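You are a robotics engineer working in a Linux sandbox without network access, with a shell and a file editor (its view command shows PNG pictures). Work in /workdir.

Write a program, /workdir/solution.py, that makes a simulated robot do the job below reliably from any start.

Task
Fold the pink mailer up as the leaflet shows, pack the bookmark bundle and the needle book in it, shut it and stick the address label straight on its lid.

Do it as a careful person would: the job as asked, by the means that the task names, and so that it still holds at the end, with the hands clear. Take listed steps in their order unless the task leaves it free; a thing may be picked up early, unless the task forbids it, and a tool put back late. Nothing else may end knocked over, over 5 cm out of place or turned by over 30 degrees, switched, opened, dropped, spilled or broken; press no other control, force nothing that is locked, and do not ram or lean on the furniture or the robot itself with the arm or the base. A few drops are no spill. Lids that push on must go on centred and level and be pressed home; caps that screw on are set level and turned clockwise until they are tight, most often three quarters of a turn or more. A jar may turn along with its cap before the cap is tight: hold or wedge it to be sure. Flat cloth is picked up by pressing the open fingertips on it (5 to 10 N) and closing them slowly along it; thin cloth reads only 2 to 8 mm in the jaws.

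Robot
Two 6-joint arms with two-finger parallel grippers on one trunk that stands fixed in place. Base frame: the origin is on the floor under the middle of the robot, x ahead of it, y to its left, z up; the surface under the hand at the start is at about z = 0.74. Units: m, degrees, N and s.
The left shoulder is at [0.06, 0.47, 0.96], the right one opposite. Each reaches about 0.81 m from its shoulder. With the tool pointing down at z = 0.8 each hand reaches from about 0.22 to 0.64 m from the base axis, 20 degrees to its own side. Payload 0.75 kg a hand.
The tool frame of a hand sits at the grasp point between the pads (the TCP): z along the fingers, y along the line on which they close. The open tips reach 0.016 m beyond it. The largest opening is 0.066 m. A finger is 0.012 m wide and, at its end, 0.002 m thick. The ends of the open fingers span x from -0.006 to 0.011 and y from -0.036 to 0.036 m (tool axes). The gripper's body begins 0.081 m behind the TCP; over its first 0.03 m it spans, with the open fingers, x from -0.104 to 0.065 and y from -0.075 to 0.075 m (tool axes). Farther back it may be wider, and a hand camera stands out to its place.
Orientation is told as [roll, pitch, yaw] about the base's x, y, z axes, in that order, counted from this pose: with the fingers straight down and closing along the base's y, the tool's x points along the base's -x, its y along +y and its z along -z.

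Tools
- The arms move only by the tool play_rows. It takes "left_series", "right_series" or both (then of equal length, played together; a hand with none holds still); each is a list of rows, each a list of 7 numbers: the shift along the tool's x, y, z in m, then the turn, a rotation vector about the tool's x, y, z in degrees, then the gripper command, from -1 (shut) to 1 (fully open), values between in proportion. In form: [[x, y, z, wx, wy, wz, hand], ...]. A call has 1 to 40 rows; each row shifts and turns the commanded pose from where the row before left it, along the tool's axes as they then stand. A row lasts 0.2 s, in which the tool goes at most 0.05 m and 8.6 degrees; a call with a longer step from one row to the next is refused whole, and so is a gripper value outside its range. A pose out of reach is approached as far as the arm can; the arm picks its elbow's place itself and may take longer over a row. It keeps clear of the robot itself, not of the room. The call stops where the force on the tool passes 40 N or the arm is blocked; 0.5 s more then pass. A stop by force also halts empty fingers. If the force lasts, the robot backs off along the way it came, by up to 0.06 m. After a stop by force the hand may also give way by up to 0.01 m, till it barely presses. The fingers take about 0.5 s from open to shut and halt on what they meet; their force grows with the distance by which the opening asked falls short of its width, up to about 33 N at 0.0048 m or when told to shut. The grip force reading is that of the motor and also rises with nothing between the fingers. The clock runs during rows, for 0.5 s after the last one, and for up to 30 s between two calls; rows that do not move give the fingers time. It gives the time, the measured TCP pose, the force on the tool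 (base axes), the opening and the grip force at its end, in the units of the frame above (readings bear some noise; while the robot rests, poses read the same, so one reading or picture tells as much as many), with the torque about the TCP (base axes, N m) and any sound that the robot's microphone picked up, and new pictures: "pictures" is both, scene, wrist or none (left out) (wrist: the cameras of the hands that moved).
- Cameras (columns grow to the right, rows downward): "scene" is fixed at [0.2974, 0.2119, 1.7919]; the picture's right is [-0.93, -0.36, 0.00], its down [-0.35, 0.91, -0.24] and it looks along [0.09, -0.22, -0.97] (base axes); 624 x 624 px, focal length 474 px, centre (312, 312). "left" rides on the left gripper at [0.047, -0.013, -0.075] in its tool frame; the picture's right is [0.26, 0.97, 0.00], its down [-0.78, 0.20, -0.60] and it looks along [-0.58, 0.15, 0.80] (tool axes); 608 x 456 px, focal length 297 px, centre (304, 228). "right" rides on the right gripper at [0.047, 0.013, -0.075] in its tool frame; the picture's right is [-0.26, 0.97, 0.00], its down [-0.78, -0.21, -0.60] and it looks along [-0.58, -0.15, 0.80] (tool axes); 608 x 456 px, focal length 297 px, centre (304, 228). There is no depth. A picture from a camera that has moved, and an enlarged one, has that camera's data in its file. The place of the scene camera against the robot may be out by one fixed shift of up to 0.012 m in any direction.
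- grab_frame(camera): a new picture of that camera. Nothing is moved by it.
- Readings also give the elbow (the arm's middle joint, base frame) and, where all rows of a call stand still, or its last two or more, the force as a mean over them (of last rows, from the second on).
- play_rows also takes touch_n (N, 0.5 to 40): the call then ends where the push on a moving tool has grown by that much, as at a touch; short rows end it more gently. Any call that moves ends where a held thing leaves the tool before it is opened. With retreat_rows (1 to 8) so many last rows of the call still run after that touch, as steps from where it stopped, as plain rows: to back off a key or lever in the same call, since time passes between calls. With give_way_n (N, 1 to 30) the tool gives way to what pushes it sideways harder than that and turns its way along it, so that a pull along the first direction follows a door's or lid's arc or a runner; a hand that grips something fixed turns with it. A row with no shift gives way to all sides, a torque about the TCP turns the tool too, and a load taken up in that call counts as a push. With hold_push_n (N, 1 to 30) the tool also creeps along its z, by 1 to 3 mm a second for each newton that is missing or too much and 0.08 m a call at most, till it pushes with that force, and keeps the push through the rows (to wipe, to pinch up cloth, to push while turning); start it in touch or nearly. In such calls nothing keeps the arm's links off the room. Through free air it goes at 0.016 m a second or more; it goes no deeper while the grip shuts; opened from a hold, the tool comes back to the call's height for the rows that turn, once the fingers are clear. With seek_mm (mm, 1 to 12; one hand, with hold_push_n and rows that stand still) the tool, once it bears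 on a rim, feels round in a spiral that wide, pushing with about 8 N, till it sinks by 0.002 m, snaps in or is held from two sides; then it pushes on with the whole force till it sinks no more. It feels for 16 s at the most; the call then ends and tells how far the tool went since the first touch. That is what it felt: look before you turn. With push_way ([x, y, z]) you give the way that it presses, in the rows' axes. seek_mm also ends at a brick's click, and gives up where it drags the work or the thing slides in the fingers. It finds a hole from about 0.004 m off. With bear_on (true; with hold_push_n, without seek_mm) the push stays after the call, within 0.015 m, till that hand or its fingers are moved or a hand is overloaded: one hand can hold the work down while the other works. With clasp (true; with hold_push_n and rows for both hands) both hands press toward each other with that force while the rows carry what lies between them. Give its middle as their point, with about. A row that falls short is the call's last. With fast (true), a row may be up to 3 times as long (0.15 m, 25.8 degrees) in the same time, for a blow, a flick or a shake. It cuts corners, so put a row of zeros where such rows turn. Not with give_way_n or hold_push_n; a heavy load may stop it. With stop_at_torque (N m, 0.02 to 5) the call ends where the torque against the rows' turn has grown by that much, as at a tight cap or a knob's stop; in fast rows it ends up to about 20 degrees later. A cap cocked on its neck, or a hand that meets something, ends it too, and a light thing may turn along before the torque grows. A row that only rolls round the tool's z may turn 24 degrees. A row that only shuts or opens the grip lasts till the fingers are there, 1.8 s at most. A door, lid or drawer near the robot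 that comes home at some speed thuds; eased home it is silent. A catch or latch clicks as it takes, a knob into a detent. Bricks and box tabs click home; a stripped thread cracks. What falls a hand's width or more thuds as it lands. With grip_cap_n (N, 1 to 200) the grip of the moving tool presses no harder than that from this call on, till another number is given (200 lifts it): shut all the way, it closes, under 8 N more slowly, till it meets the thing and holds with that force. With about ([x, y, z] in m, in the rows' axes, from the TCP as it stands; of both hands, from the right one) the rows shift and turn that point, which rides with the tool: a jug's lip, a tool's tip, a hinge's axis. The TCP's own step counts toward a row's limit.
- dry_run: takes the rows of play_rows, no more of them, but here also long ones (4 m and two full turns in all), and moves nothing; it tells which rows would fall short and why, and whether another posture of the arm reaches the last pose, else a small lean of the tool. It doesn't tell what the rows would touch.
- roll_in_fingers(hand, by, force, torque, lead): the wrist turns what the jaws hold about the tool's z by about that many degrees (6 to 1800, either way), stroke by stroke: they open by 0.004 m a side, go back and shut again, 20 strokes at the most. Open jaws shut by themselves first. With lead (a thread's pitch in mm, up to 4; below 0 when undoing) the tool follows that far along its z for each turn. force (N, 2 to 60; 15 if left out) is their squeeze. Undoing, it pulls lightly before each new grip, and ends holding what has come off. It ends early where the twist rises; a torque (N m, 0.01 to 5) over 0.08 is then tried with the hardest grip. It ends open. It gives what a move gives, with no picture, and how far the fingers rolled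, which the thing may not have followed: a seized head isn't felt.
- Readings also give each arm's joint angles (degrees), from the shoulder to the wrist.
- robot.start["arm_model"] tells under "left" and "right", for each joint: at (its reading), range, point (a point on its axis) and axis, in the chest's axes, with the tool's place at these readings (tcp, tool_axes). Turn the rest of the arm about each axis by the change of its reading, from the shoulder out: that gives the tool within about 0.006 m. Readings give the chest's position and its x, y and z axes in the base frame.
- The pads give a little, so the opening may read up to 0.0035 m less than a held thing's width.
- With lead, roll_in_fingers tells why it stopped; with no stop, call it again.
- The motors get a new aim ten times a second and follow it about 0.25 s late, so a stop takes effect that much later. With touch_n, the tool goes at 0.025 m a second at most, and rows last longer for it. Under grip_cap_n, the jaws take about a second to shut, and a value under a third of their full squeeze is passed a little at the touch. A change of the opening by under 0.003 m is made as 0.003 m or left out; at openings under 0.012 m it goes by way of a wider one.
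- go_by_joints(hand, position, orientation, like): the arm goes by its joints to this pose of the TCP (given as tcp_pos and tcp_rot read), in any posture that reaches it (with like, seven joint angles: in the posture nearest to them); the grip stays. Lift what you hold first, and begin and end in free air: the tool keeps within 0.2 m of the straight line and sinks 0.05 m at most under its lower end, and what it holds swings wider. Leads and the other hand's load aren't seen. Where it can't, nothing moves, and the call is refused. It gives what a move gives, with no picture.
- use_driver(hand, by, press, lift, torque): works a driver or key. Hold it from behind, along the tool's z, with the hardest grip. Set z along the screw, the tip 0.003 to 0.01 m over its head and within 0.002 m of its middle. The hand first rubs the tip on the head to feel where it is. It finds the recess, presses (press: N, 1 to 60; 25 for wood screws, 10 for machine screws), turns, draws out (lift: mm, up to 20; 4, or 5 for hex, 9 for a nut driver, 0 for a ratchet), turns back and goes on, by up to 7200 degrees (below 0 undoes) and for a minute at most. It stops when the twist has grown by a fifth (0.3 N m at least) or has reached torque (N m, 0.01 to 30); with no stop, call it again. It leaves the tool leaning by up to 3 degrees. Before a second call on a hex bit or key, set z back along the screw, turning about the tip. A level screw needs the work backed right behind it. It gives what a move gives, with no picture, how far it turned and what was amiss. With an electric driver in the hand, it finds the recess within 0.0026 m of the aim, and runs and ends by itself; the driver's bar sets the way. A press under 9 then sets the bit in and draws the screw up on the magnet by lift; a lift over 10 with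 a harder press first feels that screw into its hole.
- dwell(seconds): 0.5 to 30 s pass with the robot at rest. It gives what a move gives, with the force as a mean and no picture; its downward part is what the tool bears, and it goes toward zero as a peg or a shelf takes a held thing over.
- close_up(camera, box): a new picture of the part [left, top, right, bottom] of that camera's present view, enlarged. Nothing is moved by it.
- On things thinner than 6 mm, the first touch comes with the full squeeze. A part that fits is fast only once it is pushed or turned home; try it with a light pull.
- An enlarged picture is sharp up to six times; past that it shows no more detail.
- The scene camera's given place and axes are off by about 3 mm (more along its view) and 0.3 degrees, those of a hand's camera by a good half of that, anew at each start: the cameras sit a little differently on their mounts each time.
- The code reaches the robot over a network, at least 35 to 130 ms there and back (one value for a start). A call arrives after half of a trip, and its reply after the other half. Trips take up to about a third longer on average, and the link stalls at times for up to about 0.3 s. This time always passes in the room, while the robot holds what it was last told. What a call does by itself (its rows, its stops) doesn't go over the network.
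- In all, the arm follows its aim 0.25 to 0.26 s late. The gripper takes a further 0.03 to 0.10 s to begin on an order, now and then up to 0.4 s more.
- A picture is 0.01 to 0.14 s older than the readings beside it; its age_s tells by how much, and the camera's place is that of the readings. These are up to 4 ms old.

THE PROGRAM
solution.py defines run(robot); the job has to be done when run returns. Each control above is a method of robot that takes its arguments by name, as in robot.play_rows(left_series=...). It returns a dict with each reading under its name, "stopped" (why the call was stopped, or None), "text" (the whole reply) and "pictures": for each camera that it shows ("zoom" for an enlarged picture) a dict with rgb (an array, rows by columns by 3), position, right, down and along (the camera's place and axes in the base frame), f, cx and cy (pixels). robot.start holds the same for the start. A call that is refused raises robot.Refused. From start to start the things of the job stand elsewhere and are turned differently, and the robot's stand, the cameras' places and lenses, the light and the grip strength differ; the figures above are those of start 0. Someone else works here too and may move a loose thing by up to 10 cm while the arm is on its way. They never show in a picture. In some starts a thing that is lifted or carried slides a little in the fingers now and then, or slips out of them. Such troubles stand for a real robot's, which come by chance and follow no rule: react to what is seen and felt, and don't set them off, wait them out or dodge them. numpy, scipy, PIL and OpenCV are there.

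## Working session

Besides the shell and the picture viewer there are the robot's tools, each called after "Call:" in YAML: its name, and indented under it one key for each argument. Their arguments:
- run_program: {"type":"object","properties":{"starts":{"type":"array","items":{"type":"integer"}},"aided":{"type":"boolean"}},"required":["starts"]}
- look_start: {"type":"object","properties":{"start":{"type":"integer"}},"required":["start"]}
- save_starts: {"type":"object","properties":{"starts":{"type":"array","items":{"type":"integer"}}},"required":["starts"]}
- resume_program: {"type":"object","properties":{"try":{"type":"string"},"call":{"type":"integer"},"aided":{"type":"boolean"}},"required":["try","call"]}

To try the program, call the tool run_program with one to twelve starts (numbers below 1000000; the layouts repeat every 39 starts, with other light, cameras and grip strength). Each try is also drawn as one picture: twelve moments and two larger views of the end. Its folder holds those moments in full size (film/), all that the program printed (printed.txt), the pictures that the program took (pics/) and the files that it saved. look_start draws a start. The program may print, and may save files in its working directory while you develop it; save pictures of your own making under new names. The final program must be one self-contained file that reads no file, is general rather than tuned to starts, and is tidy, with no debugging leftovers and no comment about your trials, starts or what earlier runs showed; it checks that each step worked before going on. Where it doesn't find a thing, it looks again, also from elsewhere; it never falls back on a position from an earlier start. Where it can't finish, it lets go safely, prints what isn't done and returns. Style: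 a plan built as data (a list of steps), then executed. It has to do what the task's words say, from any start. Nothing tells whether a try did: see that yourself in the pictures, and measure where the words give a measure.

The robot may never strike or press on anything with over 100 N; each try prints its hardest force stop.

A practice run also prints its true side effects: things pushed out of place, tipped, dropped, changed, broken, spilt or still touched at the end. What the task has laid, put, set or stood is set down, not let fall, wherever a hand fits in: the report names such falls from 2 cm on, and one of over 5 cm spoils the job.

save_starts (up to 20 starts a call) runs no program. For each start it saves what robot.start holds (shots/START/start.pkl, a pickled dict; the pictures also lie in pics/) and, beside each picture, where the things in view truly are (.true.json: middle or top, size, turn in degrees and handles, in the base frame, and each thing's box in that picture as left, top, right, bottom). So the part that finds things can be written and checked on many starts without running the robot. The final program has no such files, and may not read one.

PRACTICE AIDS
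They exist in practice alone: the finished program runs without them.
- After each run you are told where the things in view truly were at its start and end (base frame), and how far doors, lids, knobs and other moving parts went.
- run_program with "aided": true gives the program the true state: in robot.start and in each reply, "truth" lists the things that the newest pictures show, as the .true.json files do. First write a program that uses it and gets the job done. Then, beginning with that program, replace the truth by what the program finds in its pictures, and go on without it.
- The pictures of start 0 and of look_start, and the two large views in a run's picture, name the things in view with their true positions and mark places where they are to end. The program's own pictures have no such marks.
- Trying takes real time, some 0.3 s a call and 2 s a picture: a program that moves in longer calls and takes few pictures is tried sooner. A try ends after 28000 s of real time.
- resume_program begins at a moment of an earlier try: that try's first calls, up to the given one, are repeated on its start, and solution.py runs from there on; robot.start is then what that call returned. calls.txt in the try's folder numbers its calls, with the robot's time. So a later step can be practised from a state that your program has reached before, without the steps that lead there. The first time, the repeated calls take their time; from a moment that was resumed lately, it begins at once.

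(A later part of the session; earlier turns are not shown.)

Call:
run_program:
  starts: [24,3,10,17,2,33]
  aided: true

```text
start 24: the program ran to its end; ended at 1051 s after 797 calls; force stops 0; side effects: none; picture: runs/075_start24/film.png
truly, at the start (base frame, m): pink mailer middle [0.38, 0.101, 0.741], turned -79.0 degrees; bookmark bundle middle [0.538, 0.422, 0.753], turned -84.0 degrees; pink mailer inside top [0.384, 0.102, 0.743], turned -79.0 degrees; needle book middle [0.433, 0.414, 0.753], turned -90.0 degrees; address label middle [0.429, -0.276, 0.815], turned -107.0 degrees; pink mailer right front ear middle [0.322, -0.022, 0.741], turned to -0.0 degrees (shut 90.0, open 0.0); pink mailer right outer wall middle [0.402, -0.017, 0.741], turned to -0.0 degrees (shut 90.0, open 0.0); pink mailer front wall middle [0.301, 0.086, 0.741], turned to 0.0 degrees (shut 90.0, open 0.0); pink mailer right wall top middle [0.409, -0.05, 0.741], turned to -0.0 degrees (shut 90.0, open 0.0); pink mailer right inner wall middle [0.414, -0.081, 0.741], turned to -0.0 degrees (shut 90.0, open 0.0); white order tray middle [0.483, 0.418, 0.746], turned -86.0 degrees; pink mailer left lid wing middle [0.519, 0.23, 0.741], turned to 0.0 degrees (shut 90.0, open 0.0); pink mailer left back ear middle [0.437, 0.224, 0.741], turned to 0.0 degrees (shut 90.0, open 0.0); pink mailer left inner wall middle [0.345, 0.283, 0.741], turned to -0.0 degrees (shut 90.0, open 0.0); pink mailer right back ear middle [0.479, 0.008, 0.741], turned to 0.0 degrees (shut 90.0, open 0.0); pink mailer left wall top middle [0.351, 0.252, 0.741], turned to -0.0 degrees (shut 90.0, open 0.0)
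truly, at the end (base frame, m): address label middle [0.369, 0.028, 0.8], turned -81.0 degrees; white order tray middle [0.483, 0.418, 0.746], turned -86.0 degrees; label feeder middle [0.471, -0.29, 0.777], turned -106.0 degrees; pink mailer left wall top middle [0.35, 0.13, 0.8], turned to 93.2 degrees (shut 90.0, open 0.0); pink mailer left outer wall middle [0.349, 0.134, 0.771], turned to 89.5 degrees (shut 90.0, open 0.0); pink mailer left inner wall middle [0.351, 0.127, 0.771], turned to 86.1 degrees (shut 90.0, open 0.0); pink mailer left lid wing middle [0.353, 0.12, 0.777], turned to 96.2 degrees (shut 90.0, open 0.0); yellow t-shirt middle [0.6, -0.529, 0.78], its own corners (two of the hem, then the upper outer ends) [[0.587, -0.56, 0.751], [0.597, -0.502, 0.747], [0.571, -0.444, 0.746], [0.654, -0.58, 0.746]], the middle of its top edge [0.604, -0.487, 0.791], 17% lying open; pink mailer lid middle [0.366, 0.044, 0.798], turned to 91.5 degrees (shut 90.0, open 0.0); pink mailer right wall top middle [0.38, -0.042, 0.801], turned to 88.2 degrees (shut 90.0, open 0.0); pink mailer right front ear middle [0.352, -0.047, 0.77], turned to 89.4 degrees (shut 90.0, open 0.0); pink mailer tuck flap middle [0.317, 0.035, 0.77], turned to 88.1 degrees (shut 90.0, open 0.0); pink mailer front wall middle [0.314, 0.035, 0.771], turned to 89.3 degrees (shut 90.0, open 0.0); pink mailer back wall middle [0.415, 0.053, 0.771], turned to 91.2 degrees (shut 90.0, open 0.0); pink mailer right outer wall middle [0.381, -0.046, 0.771], turned to 89.5 degrees (shut 90.0, open 0.0); pink mailer right inner wall middle [0.38, -0.039, 0.772], turned to 91.1 degrees (shut 90.0, open 0.0)
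truly, parts that move: pink mailer right front ear turns from 90 (shut) to 0 (open) degrees: -0 at the start, -45.2 to 156.1 on the way, 89.4 at the end; pink mailer right outer wall turns from 90 (shut) to 0 (open) degrees: -0 at the start, -3.6 to 90.5 on the way, 89.5 at the end; pink mailer front wall turns from 90 (shut) to 0 (open) degrees: 0 at the start, 0 to 151 on the way, 89.3 at the end; pink mailer right wall top turns from 90 (shut) to 0 (open) degrees: -0 at the start, -0.2 to 98.4 on the way, 88.2 at the end; pink mailer right inner wall turns from 90 (shut) to 0 (open) degrees: -0 at the start, -0 to 112.7 on the way, 91.1 at the end; pink mailer left lid wing turns from 90 (shut) to 0 (open) degrees: 0 at the start, 0 to 163.6 on the way, 96.2 at the end; pink mailer left back ear turns from 90 (shut) to 0 (open) degrees: 0 at the start, -45.2 to 155.7 on the way, 89.5 at the end; pink mailer left inner wall turns from 90 (shut) to 0 (open) degrees: -0 at the start, -0 to 117.3 on the way, 86.1 at the end
calls 797 sim 1051 real 992

start 3: the program ran to its end; ended at 1198 s after 913 calls; force stops 0; side effects: none; picture: runs/075_start3/film.png
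truly, at the start (base frame, m): pink mailer middle [0.345, -0.04, 0.741], turned -106.0 degrees; bookmark bundle middle [0.514, 0.212, 0.753], turned 163.0 degrees; pink mailer inside top [0.349, -0.041, 0.743], turned -106.0 degrees; needle book middle [0.548, 0.311, 0.753], turned 157.0 degrees; address label middle [0.432, -0.42, 0.815], turned -82.0 degrees; pink mailer left front ear middle [0.299, 0.087, 0.741], turned to -0.0 degrees (shut 90.0, open 0.0); pink mailer right front ear middle [0.239, -0.124, 0.741], turned to -0.0 degrees (shut 90.0, open 0.0); pink mailer left outer wall middle [0.379, 0.076, 0.741], turned to -0.0 degrees (shut 90.0, open 0.0); pink mailer front wall middle [0.268, -0.018, 0.741], turned to 0.0 degrees (shut 90.0, open 0.0); pink mailer right outer wall middle [0.312, -0.156, 0.741], turned to -0.0 degrees (shut 90.0, open 0.0); pink mailer left wall top middle [0.388, 0.107, 0.741], turned to -0.0 degrees (shut 90.0, open 0.0); pink mailer left inner wall middle [0.397, 0.138, 0.741], turned to -0.0 degrees (shut 90.0, open 0.0); pink mailer right wall top middle [0.303, -0.188, 0.741], turned to -0.0 degrees (shut 90.0, open 0.0); pink mailer right inner wall middle [0.294, -0.218, 0.741], turned to -0.0 degrees (shut 90.0, open 0.0); pink mailer right back ear middle [0.391, -0.168, 0.741], turned to 0.0 degrees (shut 90.0, open 0.0); pink mailer back wall middle [0.423, -0.063, 0.741], turned to -0.0 degrees (shut 90.0, open 0.0)
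truly, at the end (base frame, m): pink mailer middle [0.353, 0.002, 0.741], turned -78.0 degrees; address label middle [0.362, -0.018, 0.8], turned -82.0 degrees; label feeder middle [0.474, -0.413, 0.777], turned -84.0 degrees; white order tray middle [0.532, 0.264, 0.746], turned 161.0 degrees; pink mailer left wall top middle [0.334, 0.088, 0.8], turned to 93.5 degrees (shut 90.0, open 0.0); pink mailer left outer wall middle [0.333, 0.091, 0.771], turned to 89.5 degrees (shut 90.0, open 0.0); pink mailer right wall top middle [0.371, -0.084, 0.8], turned to 93.5 degrees (shut 90.0, open 0.0); pink mailer right front ear middle [0.342, -0.09, 0.77], turned to 89.4 degrees (shut 90.0, open 0.0); pink mailer left inner wall middle [0.335, 0.084, 0.771], turned to 85.8 degrees (shut 90.0, open 0.0); pink mailer left front ear middle [0.305, 0.082, 0.77], turned to 89.4 degrees (shut 90.0, open 0.0); pink mailer left lid wing middle [0.337, 0.078, 0.777], turned to 94.6 degrees (shut 90.0, open 0.0); pink mailer right outer wall middle [0.372, -0.087, 0.771], turned to 89.5 degrees (shut 90.0, open 0.0); pink mailer right inner wall middle [0.37, -0.08, 0.771], turned to 85.8 degrees (shut 90.0, open 0.0); pink mailer right lid wing middle [0.37, -0.075, 0.777], turned to 90.5 degrees (shut 90.0, open 0.0); yellow t-shirt middle [0.6, -0.63, 0.78], its own corners (two of the hem, then the upper outer ends) [[0.587, -0.66, 0.751], [0.596, -0.602, 0.747], [0.571, -0.544, 0.746], [0.654, -0.68, 0.746]], the middle of its top edge [0.604, -0.587, 0.791], 17% lying open; pink mailer lid middle [0.353, 0.002, 0.798], turned to 91.5 degrees (shut 90.0, open 0.0)
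truly, parts that move: pink mailer left front ear turns from 90 (shut) to 0 (open) degrees: -0 at the start, -48.5 to 161.3 on the way, 89.4 at the end; pink mailer right front ear turns from 90 (shut) to 0 (open) degrees: -0 at the start, -47.7 to 158.2 on the way, 89.4 at the end; pink mailer left outer wall turns from 90 (shut) to 0 (open) degrees: -0 at the start, -6.5 to 90.5 on the way, 89.5 at the end; pink mailer front wall turns from 90 (shut) to 0 (open) degrees: 0 at the start, 0 to 151.7 on the way, 89.3 at the end; pink mailer right outer wall turns from 90 (shut) to 0 (open) degrees: -0 at the start, -4.2 to 90.5 on the way, 89.5 at the end; pink mailer left wall top turns from 90 (shut) to 0 (open) degrees: -0 at the start, -0.4 to 98.3 on the way, 93.5 at the end; pink mailer left inner wall turns from 90 (shut) to 0 (open) degrees: -0 at the start, -0 to 112.6 on the way, 85.8 at the end; pink mailer right wall top turns from 90 (shut) to 0 (open) degrees: -0 at the start, -0.3 to 98.4 on the way, 93.5 at the end
Trouble: the right hand is not where it was sent.
Trouble: the mailer has moved.
calls 913 sim 1198 real 1118

start 10: the program ran to its end; ended at 637 s after 412 calls; force stops 0; side effects: order box left front ear is still touched; order box right inner is still touched; picture: runs/075_start10/film.png
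truly, at the start (base frame, m): pink mailer middle [0.313, 0.062, 0.741], turned -68.0 degrees; bookmark bundle middle [0.458, 0.464, 0.753], turned 25.0 degrees; pink mailer inside top [0.316, 0.064, 0.743], turned -68.0 degrees; needle book middle [0.499, 0.368, 0.753], turned 19.0 degrees; address label middle [0.365, -0.323, 0.815], turned -80.0 degrees; white order tray middle [0.479, 0.414, 0.746], turned 23.0 degrees; pink mailer left lid wing middle [0.425, 0.215, 0.741], turned to 0.0 degrees (shut 90.0, open 0.0); pink mailer right front ear middle [0.279, -0.069, 0.741], turned to -0.0 degrees (shut 90.0, open 0.0); pink mailer left back ear middle [0.346, 0.194, 0.741], turned to 0.0 degrees (shut 90.0, open 0.0); pink mailer right outer wall middle [0.357, -0.05, 0.741], turned to -0.0 degrees (shut 90.0, open 0.0); pink mailer right wall top middle [0.369, -0.08, 0.741], turned to -0.0 degrees (shut 90.0, open 0.0); pink mailer front wall middle [0.238, 0.033, 0.741], turned to 0.0 degrees (shut 90.0, open 0.0); pink mailer right inner wall middle [0.381, -0.11, 0.741], turned to -0.0 degrees (shut 90.0, open 0.0); pink mailer left inner wall middle [0.244, 0.235, 0.741], turned to -0.0 degrees (shut 90.0, open 0.0); pink mailer left wall top middle [0.256, 0.205, 0.741], turned to -0.0 degrees (shut 90.0, open 0.0); pink mailer right back ear middle [0.427, -0.01, 0.741], turned to 0.0 degrees (shut 90.0, open 0.0)
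truly, at the end (base frame, m): pink mailer middle [0.354, 0.032, 0.781], turned -131.0 degrees; pink mailer inside top [0.357, 0.029, 0.781], turned -131.0 degrees; needle book middle [0.499, 0.368, 0.753], turned 19.0 degrees; address label middle [0.365, -0.327, 0.815], turned -79.0 degrees; pink mailer left front ear middle [0.39, 0.141, 0.839], turned to 5.2 degrees (shut 90.0, open 0.0); pink mailer right lid wing middle [0.386, -0.132, 0.814], turned to -0.1 degrees (shut 90.0, open 0.0); pink mailer right back ear middle [0.339, -0.096, 0.767], turned to -27.1 degrees (shut 90.0, open 0.0); pink mailer left outer wall middle [0.432, 0.123, 0.788], turned to -1.8 degrees (shut 90.0, open 0.0); pink mailer front wall middle [0.317, 0.059, 0.833], turned to 64.1 degrees (shut 90.0, open 0.0); pink mailer left wall top middle [0.453, 0.148, 0.789], turned to 1.2 degrees (shut 90.0, open 0.0); pink mailer lid middle [0.451, -0.055, 0.82], turned to -32.1 degrees (shut 90.0, open 0.0); pink mailer left inner wall middle [0.474, 0.173, 0.791], turned to 0.2 degrees (shut 90.0, open 0.0); pink mailer right outer wall middle [0.276, -0.059, 0.774], turned to 0.6 degrees (shut 90.0, open 0.0); pink mailer right wall top middle [0.254, -0.084, 0.772], turned to 0.6 degrees (shut 90.0, open 0.0); pink mailer right inner wall middle [0.234, -0.109, 0.771], turned to 0.4 degrees (shut 90.0, open 0.0); pink mailer back wall middle [0.403, -0.011, 0.782], turned to 77.0 degrees (shut 90.0, open 0.0)
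truly, parts that move: pink mailer left lid wing turns from 90 (shut) to 0 (open) degrees: 0 at the start, 0 to 32.4 on the way, 11.4 at the end; pink mailer right front ear turns from 90 (shut) to 0 (open) degrees: -0 at the start, -71.8 to 0.3 on the way, -40.9 at the end; pink mailer left back ear turns from 90 (shut) to 0 (open) degrees: 0 at the start, -60.7 to 0.3 on the way, -28.6 at the end; pink mailer right outer wall turns from 90 (shut) to 0 (open) degrees: -0 at the start, -0 to 8.9 on the way, 0.6 at the end; pink mailer right wall top turns from 90 (shut) to 0 (open) degrees: -0 at the start, -0.2 to 0.6 on the way, 0.6 at the end; pink mailer front wall turns from 90 (shut) to 0 (open) degrees: 0 at the start, 0 to 159 on the way, 64.1 at the end; pink mailer right inner wall turns from 90 (shut) to 0 (open) degrees: -0 at the start, -0.1 to 0.4 on the way, 0.4 at the end; pink mailer left inner wall turns from 90 (shut) to 0 (open) degrees: -0 at the start, -0 to 0.2 on the way, 0.2 at the end
Trouble: the mailer has moved.
Trouble: the mailer has moved.
Trouble: the left hand is not where it was sent.
While drawing back: the left hand is not where it was sent.
Trouble: the mailer has moved.
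FAILED 5 fold the left front ear in
calls 412 sim 637 real 539

start 17: the program ran to its end; ended at 596 s after 413 calls; force stops 0; side effects: none; picture: runs/075_start17/film.png
truly, at the start (base frame, m): pink mailer middle [0.367, 0.027, 0.741], turned -118.0 degrees; bookmark bundle middle [0.383, 0.322, 0.753], turned 177.0 degrees; pink mailer inside top [0.371, 0.025, 0.743], turned -118.0 degrees; needle book middle [0.392, 0.427, 0.753], turned 171.0 degrees; address label middle [0.378, -0.294, 0.815], turned -82.0 degrees; pink mailer right outer wall middle [0.311, -0.08, 0.741], turned to -0.0 degrees (shut 90.0, open 0.0); pink mailer right back ear middle [0.386, -0.107, 0.741], turned to 0.0 degrees (shut 90.0, open 0.0); pink mailer right wall top middle [0.296, -0.109, 0.741], turned to -0.0 degrees (shut 90.0, open 0.0); pink mailer right inner wall middle [0.281, -0.137, 0.741], turned to 0.0 degrees (shut 90.0, open 0.0); pink mailer right front ear middle [0.246, -0.033, 0.741], turned to -0.0 degrees (shut 90.0, open 0.0); pink mailer back wall middle [0.439, -0.011, 0.741], turned to -0.0 degrees (shut 90.0, open 0.0); pink mailer right lid wing middle [0.462, -0.137, 0.741], turned to 0.0 degrees (shut 90.0, open 0.0); pink mailer front wall middle [0.296, 0.065, 0.741], turned to 0.0 degrees (shut 90.0, open 0.0); pink mailer left front ear middle [0.348, 0.161, 0.741], turned to -0.0 degrees (shut 90.0, open 0.0); white order tray middle [0.388, 0.377, 0.746], turned 175.0 degrees; pink mailer left inner wall middle [0.453, 0.191, 0.741], turned to -0.0 degrees (shut 90.0, open 0.0)
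truly, at the end (base frame, m): pink mailer middle [0.385, -0.01, 0.741], turned -95.0 degrees; bookmark bundle middle [0.383, 0.322, 0.753], turned 177.0 degrees; pink mailer inside top [0.389, -0.01, 0.743], turned -95.0 degrees; needle book middle [0.392, 0.427, 0.753], turned 171.0 degrees; address label middle [0.378, -0.294, 0.815], turned -82.0 degrees; pink mailer right outer wall middle [0.374, -0.13, 0.742], turned to 0.1 degrees (shut 90.0, open 0.0); pink mailer right front ear middle [0.313, -0.111, 0.769], turned to -24.6 degrees (shut 90.0, open 0.0); pink mailer right back ear middle [0.439, -0.122, 0.769], turned to -32.8 degrees (shut 90.0, open 0.0); pink mailer right wall top middle [0.37, -0.162, 0.742], turned to 0.7 degrees (shut 90.0, open 0.0); pink mailer front wall middle [0.333, -0.005, 0.771], turned to 88.6 degrees (shut 90.0, open 0.0); pink mailer left inner wall middle [0.394, 0.087, 0.8], turned to 63.9 degrees (shut 90.0, open 0.0); pink mailer left lid wing middle [0.472, 0.083, 0.844], turned to 12.7 degrees (shut 90.0, open 0.0); pink mailer back wall middle [0.437, -0.014, 0.771], turned to 88.7 degrees (shut 90.0, open 0.0); pink mailer left wall top middle [0.397, 0.116, 0.791], turned to 52.3 degrees (shut 90.0, open 0.0); pink mailer right lid wing middle [0.456, -0.118, 0.842], turned to 0.0 degrees (shut 90.0, open 0.0); pink mailer right inner wall middle [0.367, -0.194, 0.742], turned to 0.1 degrees (shut 90.0, open 0.0)
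truly, parts that move: pink mailer right outer wall turns from 90 (shut) to 0 (open) degrees: -0 at the start, -0 to 1.9 on the way, 0.1 at the end; pink mailer right back ear turns from 90 (shut) to 0 (open) degrees: 0 at the start, -59.2 to 0.1 on the way, -32.8 at the end; pink mailer right wall top turns from 90 (shut) to 0 (open) degrees: -0 at the start, -0.2 to 1 on the way, 0.7 at the end; pink mailer right inner wall turns from 90 (shut) to 0 (open) degrees: 0 at the start, 0 to 0.2 on the way, 0.1 at the end; pink mailer right front ear turns from 90 (shut) to 0 (open) degrees: -0 at the start, -46 to 0.1 on the way, -24.6 at the end; pink mailer back wall turns from 90 (shut) to 0 (open) degrees: -0 at the start, -0.1 to 155 on the way, 88.7 at the end; pink mailer right lid wing turns from 90 (shut) to 0 (open) degrees: 0 at the start, 0 to 0 on the way, 0 at the end; pink mailer front wall turns from 90 (shut) to 0 (open) degrees: 0 at the start, 0 to 151.3 on the way, 88.6 at the end
Trouble: the tab did not click into its slot.
Trouble: the tab did not click into its slot.
FAILED 8 roll the left side in and lock it
calls 413 sim 596 real 520

start 2: the program ran to its end; ended at 1172 s after 901 calls; force stops 2, the hardest at 40 N; side effects: none; picture: runs/075_start2/film.png
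truly, at the start (base frame, m): pink mailer middle [0.287, -0.028, 0.741], turned -96.0 degrees; bookmark bundle middle [0.384, 0.261, 0.753], turned 139.0 degrees; pink mailer inside top [0.291, -0.028, 0.743], turned -96.0 degrees; needle book middle [0.455, 0.338, 0.753], turned 133.0 degrees; address label middle [0.384, -0.386, 0.815], turned -76.0 degrees; pink mailer right back ear middle [0.355, -0.145, 0.741], turned to 0.0 degrees (shut 90.0, open 0.0); pink mailer right outer wall middle [0.275, -0.148, 0.741], turned to -0.0 degrees (shut 90.0, open 0.0); pink mailer back wall middle [0.368, -0.036, 0.741], turned to -0.0 degrees (shut 90.0, open 0.0); pink mailer right wall top middle [0.272, -0.18, 0.741], turned to -0.0 degrees (shut 90.0, open 0.0); pink mailer right lid wing middle [0.437, -0.144, 0.741], turned to 0.0 degrees (shut 90.0, open 0.0); pink mailer right inner wall middle [0.268, -0.212, 0.741], turned to -0.0 degrees (shut 90.0, open 0.0); pink mailer lid middle [0.447, -0.044, 0.741], turned to -0.0 degrees (shut 90.0, open 0.0); pink mailer right front ear middle [0.197, -0.129, 0.741], turned to -0.0 degrees (shut 90.0, open 0.0); pink mailer front wall middle [0.207, -0.02, 0.741], turned to 0.0 degrees (shut 90.0, open 0.0); pink mailer left inner wall middle [0.305, 0.157, 0.741], turned to -0.0 degrees (shut 90.0, open 0.0); pink mailer left wall top middle [0.302, 0.125, 0.741], turned to -0.0 degrees (shut 90.0, open 0.0)
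truly, at the end (base frame, m): pink mailer middle [0.342, 0.02, 0.741], turned -86.0 degrees; address label middle [0.347, -0.002, 0.8], turned -89.0 degrees; label feeder middle [0.428, -0.376, 0.777], turned -77.0 degrees; white order tray middle [0.423, 0.302, 0.746], turned 138.0 degrees; pink mailer left wall top middle [0.335, 0.108, 0.8], turned to 91.6 degrees (shut 90.0, open 0.0); pink mailer left outer wall middle [0.335, 0.111, 0.771], turned to 89.5 degrees (shut 90.0, open 0.0); pink mailer left inner wall middle [0.336, 0.104, 0.772], turned to 87.7 degrees (shut 90.0, open 0.0); pink mailer left lid wing middle [0.337, 0.1, 0.777], turned to 89.1 degrees (shut 90.0, open 0.0); pink mailer right wall top middle [0.349, -0.067, 0.8], turned to 93.6 degrees (shut 90.0, open 0.0); pink mailer right front ear middle [0.32, -0.07, 0.77], turned to 89.5 degrees (shut 90.0, open 0.0); yellow t-shirt middle [0.55, -0.63, 0.78], its own corners (two of the hem, then the upper outer ends) [[0.537, -0.66, 0.751], [0.546, -0.602, 0.747], [0.521, -0.544, 0.746], [0.604, -0.68, 0.746]], the middle of its top edge [0.554, -0.587, 0.791], 17% lying open; pink mailer right outer wall middle [0.349, -0.071, 0.771], turned to 89.5 degrees (shut 90.0, open 0.0); pink mailer right inner wall middle [0.349, -0.064, 0.771], turned to 85.7 degrees (shut 90.0, open 0.0); pink mailer right lid wing middle [0.349, -0.057, 0.777], turned to 95.8 degrees (shut 90.0, open 0.0); pink mailer lid middle [0.342, 0.02, 0.798], turned to 91.5 degrees (shut 90.0, open 0.0); pink mailer front wall middle [0.29, 0.016, 0.771], turned to 89.3 degrees (shut 90.0, open 0.0)
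truly, parts that move: pink mailer right back ear turns from 90 (shut) to 0 (open) degrees: 0 at the start, -56 to 157.6 on the way, 89.4 at the end; pink mailer right outer wall turns from 90 (shut) to 0 (open) degrees: -0 at the start, -1 to 90.5 on the way, 89.5 at the end; pink mailer back wall turns from 90 (shut) to 0 (open) degrees: -0 at the start, -0 to 154.1 on the way, 91.2 at the end; pink mailer right wall top turns from 90 (shut) to 0 (open) degrees: -0 at the start, -0.2 to 98.5 on the way, 93.6 at the end; pink mailer right lid wing turns from 90 (shut) to 0 (open) degrees: 0 at the start, 0 to 163.1 on the way, 95.8 at the end; pink mailer right inner wall turns from 90 (shut) to 0 (open) degrees: -0 at the start, -0 to 113.6 on the way, 85.7 at the end; pink mailer lid turns from 90 (shut) to 0 (open) degrees: -0 at the start, -59.4 to 91.5 on the way, 91.5 at the end; pink mailer right front ear turns from 90 (shut) to 0 (open) degrees: -0 at the start, -51.7 to 157.5 on the way, 89.5 at the end
Trouble: a hand was stopped.
Trouble: a hand was stopped.
calls 901 sim 1172 real 1057

start 33: the program ran to its end; ended at 661 s after 419 calls; force stops 0; side effects: order box is still touched; picture: runs/075_start33/film.png
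truly, at the start (base frame, m): pink mailer middle [0.24, 0.045, 0.741], turned -88.0 degrees; bookmark bundle middle [0.403, 0.38, 0.753], turned -101.0 degrees; pink mailer inside top [0.244, 0.045, 0.743], turned -88.0 degrees; needle book middle [0.301, 0.404, 0.753], turned -107.0 degrees; address label middle [0.315, -0.334, 0.815], turned -58.0 degrees; pink mailer right back ear middle [0.324, -0.062, 0.741], turned to 0.0 degrees (shut 90.0, open 0.0); pink mailer back wall middle [0.322, 0.048, 0.741], turned to -0.0 degrees (shut 90.0, open 0.0); pink mailer right outer wall middle [0.244, -0.075, 0.741], turned to -0.0 degrees (shut 90.0, open 0.0); pink mailer right wall top middle [0.245, -0.108, 0.741], turned to -0.0 degrees (shut 90.0, open 0.0); pink mailer right lid wing middle [0.404, -0.051, 0.741], turned to 0.0 degrees (shut 90.0, open 0.0); pink mailer lid middle [0.401, 0.05, 0.741], turned to -0.0 degrees (shut 90.0, open 0.0); pink mailer right front ear middle [0.165, -0.068, 0.741], turned to -0.0 degrees (shut 90.0, open 0.0); pink mailer right inner wall middle [0.247, -0.14, 0.741], turned to -0.0 degrees (shut 90.0, open 0.0); pink mailer front wall middle [0.16, 0.042, 0.741], turned to 0.0 degrees (shut 90.0, open 0.0); pink mailer left back ear middle [0.316, 0.157, 0.741], turned to 0.0 degrees (shut 90.0, open 0.0); pink mailer left outer wall middle [0.237, 0.165, 0.741], turned to -0.0 degrees (shut 90.0, open 0.0)
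truly, at the end (base frame, m): pink mailer middle [0.391, 0.0, 0.741], turned -93.0 degrees; bookmark bundle middle [0.403, 0.38, 0.753], turned -101.0 degrees; pink mailer inside top [0.395, 0.0, 0.743], turned -93.0 degrees; needle book middle [0.301, 0.404, 0.753], turned -107.0 degrees; address label middle [0.315, -0.334, 0.815], turned -58.0 degrees; pink mailer left wall top middle [0.4, 0.153, 0.742], turned to -0.1 degrees (shut 90.0, open 0.0); pink mailer left inner wall middle [0.402, 0.185, 0.742], turned to 0.1 degrees (shut 90.0, open 0.0); pink mailer left outer wall middle [0.398, 0.12, 0.742], turned to 0.1 degrees (shut 90.0, open 0.0); pink mailer right outer wall middle [0.384, -0.12, 0.742], turned to 0.3 degrees (shut 90.0, open 0.0); pink mailer right front ear middle [0.316, -0.101, 0.768], turned to -39.2 degrees (shut 90.0, open 0.0); pink mailer left front ear middle [0.322, 0.101, 0.767], turned to -65.5 degrees (shut 90.0, open 0.0); pink mailer front wall middle [0.336, 0.003, 0.77], turned to 82.8 degrees (shut 90.0, open 0.0); pink mailer right back ear middle [0.453, -0.111, 0.767], turned to -29.3 degrees (shut 90.0, open 0.0); pink mailer right wall top middle [0.383, -0.153, 0.742], turned to 0.4 degrees (shut 90.0, open 0.0); pink mailer back wall middle [0.449, -0.003, 0.77], turned to 77.9 degrees (shut 90.0, open 0.0); pink mailer left back ear middle [0.464, 0.104, 0.767], turned to -25.4 degrees (shut 90.0, open 0.0)
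truly, parts that move: pink mailer right back ear turns from 90 (shut) to 0 (open) degrees: 0 at the start, -57.2 to 0.1 on the way, -29.3 at the end; pink mailer back wall turns from 90 (shut) to 0 (open) degrees: -0 at the start, -0.1 to 154.5 on the way, 77.9 at the end; pink mailer right outer wall turns from 90 (shut) to 0 (open) degrees: -0 at the start, -0 to 1.4 on the way, 0.3 at the end; pink mailer right wall top turns from 90 (shut) to 0 (open) degrees: -0 at the start, -0.2 to 0.4 on the way, 0.4 at the end; pink mailer right lid wing turns from 90 (shut) to 0 (open) degrees: 0 at the start, 0 to 0.8 on the way, 0.7 at the end; pink mailer lid turns from 90 (shut) to 0 (open) degrees: -0 at the start, -60.7 to 5.3 on the way, -31.8 at the end; pink mailer right front ear turns from 90 (shut) to 0 (open) degrees: -0 at the start, -69.3 to 0.2 on the way, -39.2 at the end; pink mailer right inner wall turns from 90 (shut) to 0 (open) degrees: -0 at the start, -0 to 0.3 on the way, 0.1 at the end
Trouble: the mailer has moved.
FAILED 5 fold the left front ear in
calls 419 sim 661 real 544
```

```bash
cd /workdir; awk '/== 1 /,0' runs/075_start10/log.txt | grep -v "by joints" | cut -c1-150 | head -150
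```

```text
22 27 == 1 raise the back wall
25 27 look (0.4,0.6,-0.0) back=-0/0 lid=-0/0
28 27 look (0.0,0.0,-0.0)
28 27 spot right 16 ((10, -5, 3), 35, -30, 0)
33 33 look (0.0,0.0,-0.0) LW=0/0
34 36 lag [ 1.1 -0.9  1.9]
35 39 pinch L wing 55.9
37 42 pried 54.1 LW=29
41 45 look (2.6,1.1,-1.0) LW=10/9
47 56 look (0.0,0.0,0.0)
48 58 hold right lag[-2  0  2] F[-5  6 10]
51 58 look (0.9,-0.4,0.0)
54 62 push 0 0.2 lag[ 1 -1  0] F[-4 -4  6]
55 64 push 0 0.4 lag[ 2 -2  0] F[-6 -3  4]
56 66 push 2 2.7 lag[ 6 -4  3] F[-7 -4  6]
57 68 push 15 3.5 lag[ 2 -7 -1] F[1 4 3]
58 70 push 30 3.2 lag[ 1 -7 -5] F[2 4 3]
59 72 push 45 2.2 lag[-1 -4 -6] F[-2  1 -9]
60 74 push 60 2.4 lag[-1 -5 -8] F[-3  3 -4]
61 76 push 74 0.4 lag[-1  2 -5] F[ 5  9 -6]
62 76 lifted back=78 lid=1
63 78 push 56 -1.6 lag[ 0  2 -1] F[-4 -4  4]
64 80 push 40 -1.1 lag[ 2 -1  0] F[2 2 4]
68 83 look (1.9,-0.7,-1.0) back=33/33 lid=999/-0
68 83 == 2 stand the back wall up
71 83 look (0.0,0.0,0.0) back=33/33 lid=999/-0
74 83 look (0.0,0.0,0.0)
74 83 place 13 [370.  60.] -90
77 103 spot left 16 ((170, 0, 3), 15, 45, 90)
82 107 look (0.6,-1.3,0.0)
83 109 hold left lag[3 1 2] F[3 1 6]
83 109 spot right 16 ((170, 0, 3), 15, 0, 0)
88 114 look (0.0,0.0,0.0)
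89 116 hold right lag[-1  2  2] F[ 0 -1  9]
90 119 dragged left lag[ 4 -2  5] F[-3 -6  4]
90 119 dragged right lag[-6  2  2] F[-3  4 12]
95 123 look (6.0,-34.0,11.0)
95 123 place 13 [370.  50.] -90
97 132 spot left 16 ((170, 0, 3), 15, 0, 0)
104 140 look (0.0,0.0,-0.0)
105 143 hold left lag[2 0 2] F[ 0  0 10]
105 143 spot right 16 ((170, 0, 3), 15, 0, 0)
110 148 look (0.0,0.0,-0.0)
111 150 hold right lag[-1 -1  2] F[ 2 -4  8]
112 152 dragged left lag[0 1 2] F[ -4 -10  14]
112 152 dragged right lag[-4 -1  2] F[-5  3 12]
117 156 look (2.0,-7.0,3.0)
125 168 look (0.0,0.0,0.0)
126 170 hold right lag[-2 -2  4] F[ 1  1 17]
129 170 look (0.0,0.0,0.0)
136 179 look (-0.1,-1.0,0.0) back=30/33
138 184 push 45 -1.1 lag[-1  4  2] F[  2  10 -11]
139 186 push 60 -3.0 lag[ 0  4 -1] F[ 4 13 -8]
140 188 push 74 -3.0 lag[ 0  1 -1] F[ 4 13 -8]
141 189 push 88 -3.0 lag[0 1 0] F[ 2 11 -6]
142 191 push 103 -3.0 lag[0 5 3] F[ 3 10 -6]
143 192 push 119 -3.0 lag[0 1 2] F[ 6 12 -4]
144 194 push 130 -1.5 lag[ 0 -4  0] F[-1  1 12]
145 196 push 141 -1.5 lag[-1 -2  1] F[ 1  3 12]
146 197 push 150 2.9 lag[-1 -5 -3] F[ 0  2 11]
147 199 push 157 7.0 lag[-2 -5 -5] F[-2 -1 19]
148 200 push 158 7.0 lag[-2 -4 -4] F[ 7 12 17]
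149 200 overfolded back=148
151 234 push 125 -3.0 lag[0 8 7] F[0 4 2]
152 236 push 91 -0.7 lag[ 2 -4  1] F[-3 -6  6]
156 239 look (-1.1,-1.9,1.0) back=89/85 lid=-34/-30
156 239 == 3 raise the front wall
159 239 look (0.0,0.0,-0.0)
159 239 place 20 [385.  50.] -90
164 254 spot left 16 ((170, 0, 3), 15, 0, 0)
169 259 look (1.0,-0.1,-0.0)
170 261 hold left lag[1 1 2] F[1 1 4]
170 261 spot right 16 ((170, 0, 3), 15, 0, 0)
175 265 look (0.0,0.0,-0.0) RBE=-34/-22
176 268 hold right lag[-2  1  2] F[ 3 -4 10]
177 270 dragged left lag[ 3 -1  2] F[ 0 -3  8]
177 270 dragged right lag[-1 -2  2] F[-1 -1 12]
182 273 look (-1.0,-4.0,2.0) RBE=-34/-22
186 276 look (0.0,0.0,0.0) front=0/0
191 282 look (0.0,0.0,0.0) LFE=0/0
192 284 lag [ 1.7 -2.6  2.1]
193 287 pinch L front ear 48.8
195 290 pried 23.4 LFE=2
199 293 look (16.1,3.4,-1.0) LFE=3/11
199 293 TROUBLE the mailer has moved
202 293 look (0.0,0.0,-0.0) front=-0/0 lid=-34/-34
202 293 NOT DONE raise the front wall
205 293 look (0.0,0.0,-0.0)
208 293 look (0.0,0.0,-0.0) front=-0/-0
213 298 look (0.0,0.0,-0.0) LFE=3/3
214 301 lag [ 1.9 -2.7  2.2]
215 303 pinch L front ear 49.0
217 306 pried 45.4 LFE=32
221 310 look (12.1,3.8,-1.0) LFE=11/11
229 328 look (0.0,0.0,0.0) RBE=-34/-22
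230 330 hold right lag[-2  1  3] F[-8  6 13]
233 330 look (0.0,0.0,0.0) RBE=-34/-22
237 340 pinch front ear 1.9
239 341 lift 10 1.7 front=6 lag[-1  1  2] F[-1 -6 -1]
241 342 lift 25 2.3 front=15 lag[-1  4  2] F[ 3  0 -2]
243 344 lift 45 2.1 front=38 lag[-1  4  3] F[  5   5 -16]
245 347 lift 70 1.9 front=68 lag[ 1 -1  3] F[  4   4 -16]
247 349 lift 92 1.9 front=89 lag[  3 -10   2] F[ -1 -10   3]
252 355 look (1.0,-2.0,-1.0) front=44/45 lid=-33/-34 RBE=-34/-22
252 355 == 4 stand the front wall up
258 367 look (-0.0,1.0,0.0) RBE=-34/-22
259 369 hold right lag[-2  0  4] F[ 0  1 16]
264 372 look (0.0,0.0,0.0) front=999/44 RBE=-34/-22
266 377 push 63 -2.4 lag[ 2 -6  1] F[ -3  -3 -11]
267 378 push 77 -3.0 lag[ 1 -2  2] F[-6 -9  4]
268 380 push 91 -3.0 lag[-1 -1  1] F[-4 -9  6]
269 382 push 105 -3.0 lag[-2  0  1] F[-5 -9  6]
270 383 push 118 -3.0 lag[-3  1  2] F[ -6 -11  10]
271 384 push 131 -1.3 lag[-6 -1 -4] F[ -8 -10  17]
272 386 push 141 -3.0 lag[-1 -6  3] F[ 0 -3  6]
273 388 stop: stopped in row 1 (left hand): the held thing left the tool; the commanded pose is now the 
275 390 push 150 -3.0 lag[ 2 -4  4] F[-6 -9 12]
276 391 push 154 -3.0 lag[ 2 -4  3] F[-7 -9 14]
277 392 push 154.1 -3.0 lag[ 2 -4  3] F[-7 -7 15]
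278 392 overfolded front=145
280 425 push 125 -3.0 lag[ 8 -7  9] F[ 4  2 -1]
281 428 push 91 -1.2 lag[-1  3  4] F[ 5  8 -9]
285 431 look (-1.3,15.0,-9.0) front=77/85 lid=999/-33 RFE=-12/-22 RBE=-34/-22
285 431 NOT DONE stand the front wall up
290 434 look (0.0,0.0,-0.0) front=999/77 RFE=-12/-22 RBE=-34/-22
292 438 push 91 -3.0 lag[ 2 -5  0] F[-2 -9  4]
293 440 push 105 -3.0 lag[ 1 -4  1] F[-3 -8  5]
294 442 push 118 -3.0 lag[ 2 -3  3] F[-3 -9  6]
295 443 push 131 -3.0 lag[ 2 -3  5] F[-3 -9  7]
296 444 push 141 -3.0 lag[ 2 -2  5] F[ -5 -12  10]
297 446 push 150 -3.0 lag[ 2 -1  3] F[ -5 -12  14]
298 447 push 154 -3.0 lag[ 2 -1  6] F[-4 -9 12]
299 447 push 154.1 -3.0 lag[ 2 -2  6] F[ -3 -12  12]
300 447 overfolded front=159
302 481 push 125 -3.0 lag[ 8 -5  8] F[ 5  8 -8]
303 483 push 91 -1.1 lag[0 3 4] F[  3   8 -10]
307 486 look (-0.2,1.0,-0.0) front=999/85 lid=999/-33 RFE=-41/-22 RBE=-34/-22 LFE=-41/-22
307 486 == 5 fold the left front ear in
310 486 look (0.0,0.0,-0.0) RFE=-41/-22 RBE=-34/-22 LFE=-41/-22
310 486 place 20 [370. -30.] -90
315 499 spot left 16 ((170, 0, 3), 15, 0, 0)
320 503 look (0.3,-2.0,-1.0) front=95/85 LFE=-41/-22
321 506 hold left lag[1 0 2] F[ 0 -1  8]
321 506 spot right 16 ((120, 0, 3), 15, -45, -90)
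326 511 look (0.0,0.0,0.0) front=95/85 RFE=-41/-22 RBE=-34/-22 LFE=-41/-22
327 514 hold right lag[-4  2  2] F[ 4 -1  5]
328 517 dragged left lag[4 0 3] F[ 2  8 10]
328 517 dragged right lag[-5  5  2] F[-8  4  9]
333 520 look (-6.0,1.0,-1.0) RFE=-41/-22 RBE=-34/-22 LFE=-41/-22
340 535 look (0.0,0.0,0.0) front=95/85 back=80/89 RFE=-41/-22 RBE=-34/-22 LFE=-41/-22
```

```bash
cd /workdir; awk '/^340 /,0' runs/075_start10/log.txt | grep -v "by joints" | cut -c1-130 | head -30; echo; awk '/== 2 /,0' runs/075_start33/log.txt | grep -v "by joints\|push [0-9][0-9] \|spot\|look (.\?0.0,.\?0.0,.\?0.0)$" | cut -c1-130 | head -120
```

```text
340 535 look (0.0,0.0,0.0) front=95/85 back=80/89 RFE=-41/-22 RBE=-34/-22 LFE=-41/-22
341 538 hold right lag[-2  2  3] F[ 0 -4 14]
344 538 look (0.0,0.0,0.0) front=95/85 back=80/89 RFE=-41/-22 RBE=-34/-22 LFE=-41/-22
351 545 look (0.0,0.0,0.0) front=95/85 back=80/89 RFE=-41/-22 RBE=-34/-22 LFE=-41/-22
356 559 squeezed 12.5 LFE=-8 lag[2 1 2] F[ 4  4 -7]
360 562 look (10.6,22.2,-14.0) back=80/89 RFE=-41/-22 RBE=-34/-22 LFE=-6/94
360 562 TROUBLE the mailer has moved
362 567 NOT DONE fold the left front ear in
365 567 look (-0.7,-1.2,-0.0) back=80/89 RFE=-41/-22 RBE=-34/-22
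365 567 place 20 [370. -30.] -90
369 580 spot left 16 ((170, 0, 3), 15, 0, 0)
374 585 look (0.0,0.0,-0.0) back=80/89
375 587 hold left lag[3 2 2] F[-1 -3 10]
375 587 spot right 14 ((120, 0, 3), 15, -45, 90)
380 593 look (0.0,0.0,-0.0) back=80/89 RFE=-41/-22 RBE=-34/-22
381 596 hold right lag[-2  0  2] F[1 0 8]
382 598 dragged left lag[5 0 2] F[ 2  7 10]
382 598 dragged right lag[-1  1  2] F[-2 -1  6]
387 602 look (0.0,10.0,-5.0) back=80/89 RFE=-41/-22 RBE=-34/-22
393 611 look (0.0,0.0,0.0) back=80/89 RFE=-41/-22 RBE=-34/-22
394 613 hold right lag[-3  1  3] F[-3  1  9]
397 613 look (1.0,0.1,0.0) back=80/89 RFE=-41/-22 RBE=-34/-22
402 619 look (0.0,0.0,0.0) front=95/95 back=80/89 RFE=-41/-22 RBE=-34/-22
405 626 astray [-35.  42. 107. -97.  45. 137.] [-40.  42. 107. -98.  45. 136.]
405 626 TROUBLE the left hand is not where it was sent
406 629 astray [-35.  35. 115. -92.  48. 136.] [-28.  34. 115. -91.  48. 136.]
410 631 look (-10.0,-0.9,-18.0) front=80/95 RFE=-41/-22 RBE=-33/-22 LFE=22/160
410 631 TROUBLE the mailer has moved
412 637 NOT DONE fold the left front ear in
412 637 == end

87 104 == 2 stand the back wall up
90 104 look (0.0,0.0,0.0) back=30/30 lid=0/0
93 104 place 13 [370.  30.] -90
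102 128 hold left lag[2 2 0] F[0 1 7]
107 133 look (-1.0,0.0,0.0)
108 136 hold right lag[-1  0  1] F[1 0 7]
109 139 dragged left lag[-1  2  0] F[-1 -6 11]
109 139 dragged right lag[0 2 2] F[ 3 -8 12]
114 142 look (0.0,-7.0,1.0)
114 142 place 13 [370.  30.] -90
122 158 hold left lag[3 1 0] F[ 2  2 10]
128 167 hold right lag[-1 -2  1] F[ 0 -1 10]
129 168 dragged left lag[1 2 0] F[-4 -9 12]
129 168 dragged right lag[-2  0  2] F[ 2 -5 13]
134 172 look (0.0,-2.0,0.0)
141 182 hold right lag[ 1 -1  2] F[-10   5  12]
144 182 look (1.0,0.0,0.0)
151 192 look (0.0,-1.0,0.0) back=27/30
158 206 push 103 -3.0 lag[3 2 1] F[ 3 11 -8]
159 207 push 119 -3.0 lag[3 1 1] F[ 5 12 -6]
160 209 push 130 -0.6 lag[ 3 -4 -2] F[-2 -1 12]
161 210 push 141 1.5 lag[ 3 -3 -2] F[-2  0 14]
162 212 push 150 7.0 lag[ 2 -5 -5] F[-2  1 12]
163 213 push 157 7.0 lag[ 2 -5 -7] F[-4  1 21]
164 214 stop: stopped in row 1 (left hand): the held thing left the tool; the commanded pose is now the 
166 216 push 158 7.0 lag[ 2 -5 -5] F[-5  4 30]
167 216 overfolded back=149
169 250 push 125 -3.0 lag[1 8 9] F[ 3  9 -8]
174 256 look (0.0,-2.0,1.0) back=89/85 lid=-33/-30 RBE=-32/-22
174 256 == 3 raise the front wall
177 256 look (0.0,0.0,-0.0) RBE=-32/-22
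177 256 place 20 [385.  30.] -90
187 275 look (1.0,-0.0,-0.0)
188 277 hold left lag[-2  0  0] F[-2 -2 10]
193 283 look (0.0,0.0,-0.0) RBE=-32/-22
194 286 hold right lag[-2  1  1] F[-2  3  7]
195 288 dragged left lag[-3  0  0] F[ 0 -7 12]
195 288 dragged right lag[-4 -1  2] F[ 1 -3  7]
200 291 look (1.0,-1.0,1.0) RBE=-32/-22
204 296 look (0.0,0.0,-0.0) front=0/0
209 302 look (0.0,0.0,-0.0) LFE=0/0
210 305 lag [ 0.8 -1.3  0.6]
211 307 pinch L front ear 52.2
213 310 pried 49.6 LFE=33
217 313 look (5.0,0.9,-1.0) LFE=11/11
225 331 look (0.0,0.0,0.0) RBE=-32/-22
226 334 hold right lag[-3  0  2] F[-2  2 15]
229 334 look (0.0,0.0,0.0) RBE=-32/-22
233 343 pinch front ear 1.9
235 344 lift 10 1.9 front=7 lag[-2  2  1] F[ 1 -6  0]
237 346 lift 25 2.3 front=17 lag[-2  4  1] F[ 4  1 -1]
239 348 lift 45 2.1 front=40 lag[-2  3  1] F[  5   6 -14]
241 351 lift 70 2.1 front=68 lag[ 0 -1  2] F[  5   4 -15]
243 353 lift 92 1.9 front=89 lag[  2 -11   2] F[ -1 -10   3]
248 359 look (1.0,1.0,-2.0) front=44/45 lid=-33/-33 RBE=-32/-22
248 359 == 4 stand the front wall up
254 370 look (-1.0,-0.0,-0.0) RBE=-32/-22
255 373 hold right lag[ 0 -1  3] F[-2  4 16]
260 376 look (0.0,0.0,-0.0) front=44/44 RBE=-32/-22
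265 385 push 105 -2.5 lag[-2  2  3] F[ -4 -11   6]
266 387 push 118 -1.6 lag[-3  2  1] F[ -6 -12  12]
267 389 push 131 -3.0 lag[-1 -2  5] F[-3 -7  9]
268 390 push 141 -3.0 lag[ 1 -1  6] F[-4 -9  8]
269 391 push 150 -3.0 lag[ 1 -1  4] F[ -5 -10  14]
270 393 push 154 -3.0 lag[ 0 -1  4] F[-6 -7 15]
271 394 push 154.1 -3.0 lag[ 0 -1  4] F[-6 -8 14]
272 394 overfolded front=149
274 427 push 125 -3.0 lag[ 8 -5 12] F[ 4  3 -2]
279 433 look (-1.4,12.0,-7.0) front=77/85 lid=999/-33 RBE=-32/-22
279 433 NOT DONE stand the front wall up
284 435 look (0.0,0.0,-0.0) front=77/77 RBE=-32/-22
287 442 push 105 -3.0 lag[ 2 -3  1] F[-4 -9  6]
288 443 push 118 -3.0 lag[ 1 -2  4] F[ -3 -10   6]
289 445 push 131 -3.0 lag[ 1 -2  6] F[ -3 -10   7]
290 446 push 141 -3.0 lag[1 0 5] F[-4 -9 11]
291 448 push 150 -3.0 lag[2 1 4] F[ -7 -14  14]
292 449 push 154 -3.0 lag[1 1 5] F[ -7 -15  16]
293 449 push 154.1 -3.0 lag[1 1 4] F[ -8 -15  17]
294 449 overfolded front=158
296 483 push 125 -3.0 lag[ 7 -5  8] F[ 5  8 -8]
301 488 look (0.7,2.1,-1.0) front=95/85 lid=999/-33 RFE=-39/-22 RBE=-32/-22 LFE=-38/-22
301 488 == 5 fold the left front ear in
304 488 look (0.0,0.0,-0.0) RFE=-39/-22 RBE=-32/-22 LFE=-38/-22
304 488 place 15 [385.   0.] -90
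314 508 look (0.3,-2.0,-1.0) LFE=-38/-22
315 510 hold left lag[0 0 0] F[ 0  3 13]
320 515 look (0.0,0.0,0.0) RFE=-39/-22 RBE=-32/-22 LFE=-38/-22
321 517 hold right lag[-2 -2  1] F[-4  2  8]
322 520 dragged left lag[ 6 -3  0] F[-2  7 13]
322 520 dragged right lag[-4  1  1] F[-4  1 10]
327 523 look (-5.0,1.0,-2.0) RFE=-39/-22 RBE=-32/-22 LFE=-38/-22
333 535 look (0.0,0.0,-0.0) RFE=-39/-22 RBE=-32/-22 LFE=-38/-22
334 537 hold right lag[0 2 2] F[-2  2 14]
337 537 look (0.0,0.0,-0.0) RFE=-39/-22 RBE=-32/-22 LFE=-38/-22
342 543 look (0.0,0.0,-0.0) front=94/95 RFE=-39/-22 RBE=-32/-22 LFE=-38/-22
347 557 squeezed 12.9 LFE=-118 lag[0 1 3] F[ 3  5 -8]
351 560 look (18.7,37.7,-27.0) back=78/89 RFE=-39/-22 RBE=-32/-22 LFE=-62/94
351 560 TROUBLE the mailer has moved
352 562 NOT DONE fold the left front ear in
355 562 look (0.1,-2.2,1.0) back=78/89 RFE=-39/-22 RBE=-31/-22
355 562 place 15 [385.   0.] -90
362 580 look (0.0,0.0,0.0) back=78/89
363 582 hold left lag[ 0 -1  0] F[ 1 10 14]
368 587 look (0.0,0.0,0.0) RFE=-39/-22 RBE=-31/-22
369 590 hold right lag[-2  0  1] F[ 0 -1  9]
370 593 dragged left lag[5 1 3] F[ 3 10  9]
370 593 dragged right lag[-1  2  2] F[ 3 -7 13]
375 596 look (2.0,20.0,-11.0) RFE=-39/-22 RBE=-30/-22
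375 596 place 15 [385.   0.] -90
382 609 look (0.0,0.0,0.0) back=78/89
383 611 hold left lag[1 0 0] F[-1 -1 11]
388 616 look (0.0,0.0,0.0) RFE=-39/-22 RBE=-30/-22
389 618 hold right lag[-1  1  1] F[-3  2 11]
390 621 dragged left lag[ 6 -4  0] F[ 3 10 10]
390 621 dragged right lag[1 3 1] F[-4  0 11]
395 624 look (0.0,11.0,-6.0) RFE=-39/-22 RBE=-30/-22
401 636 look (0.0,0.0,0.0) back=78/89 RFE=-39/-22 RBE=-30/-22
402 638 hold right lag[0 0 2] F[-2  0 13]
405 638 look (1.0,0.1,0.0) back=78/89 RFE=-39/-22 RBE=-30/-22
410 644 look (0.0,0.0,0.0) front=94/94 back=78/89 RFE=-39/-22 RBE=-30/-22
```

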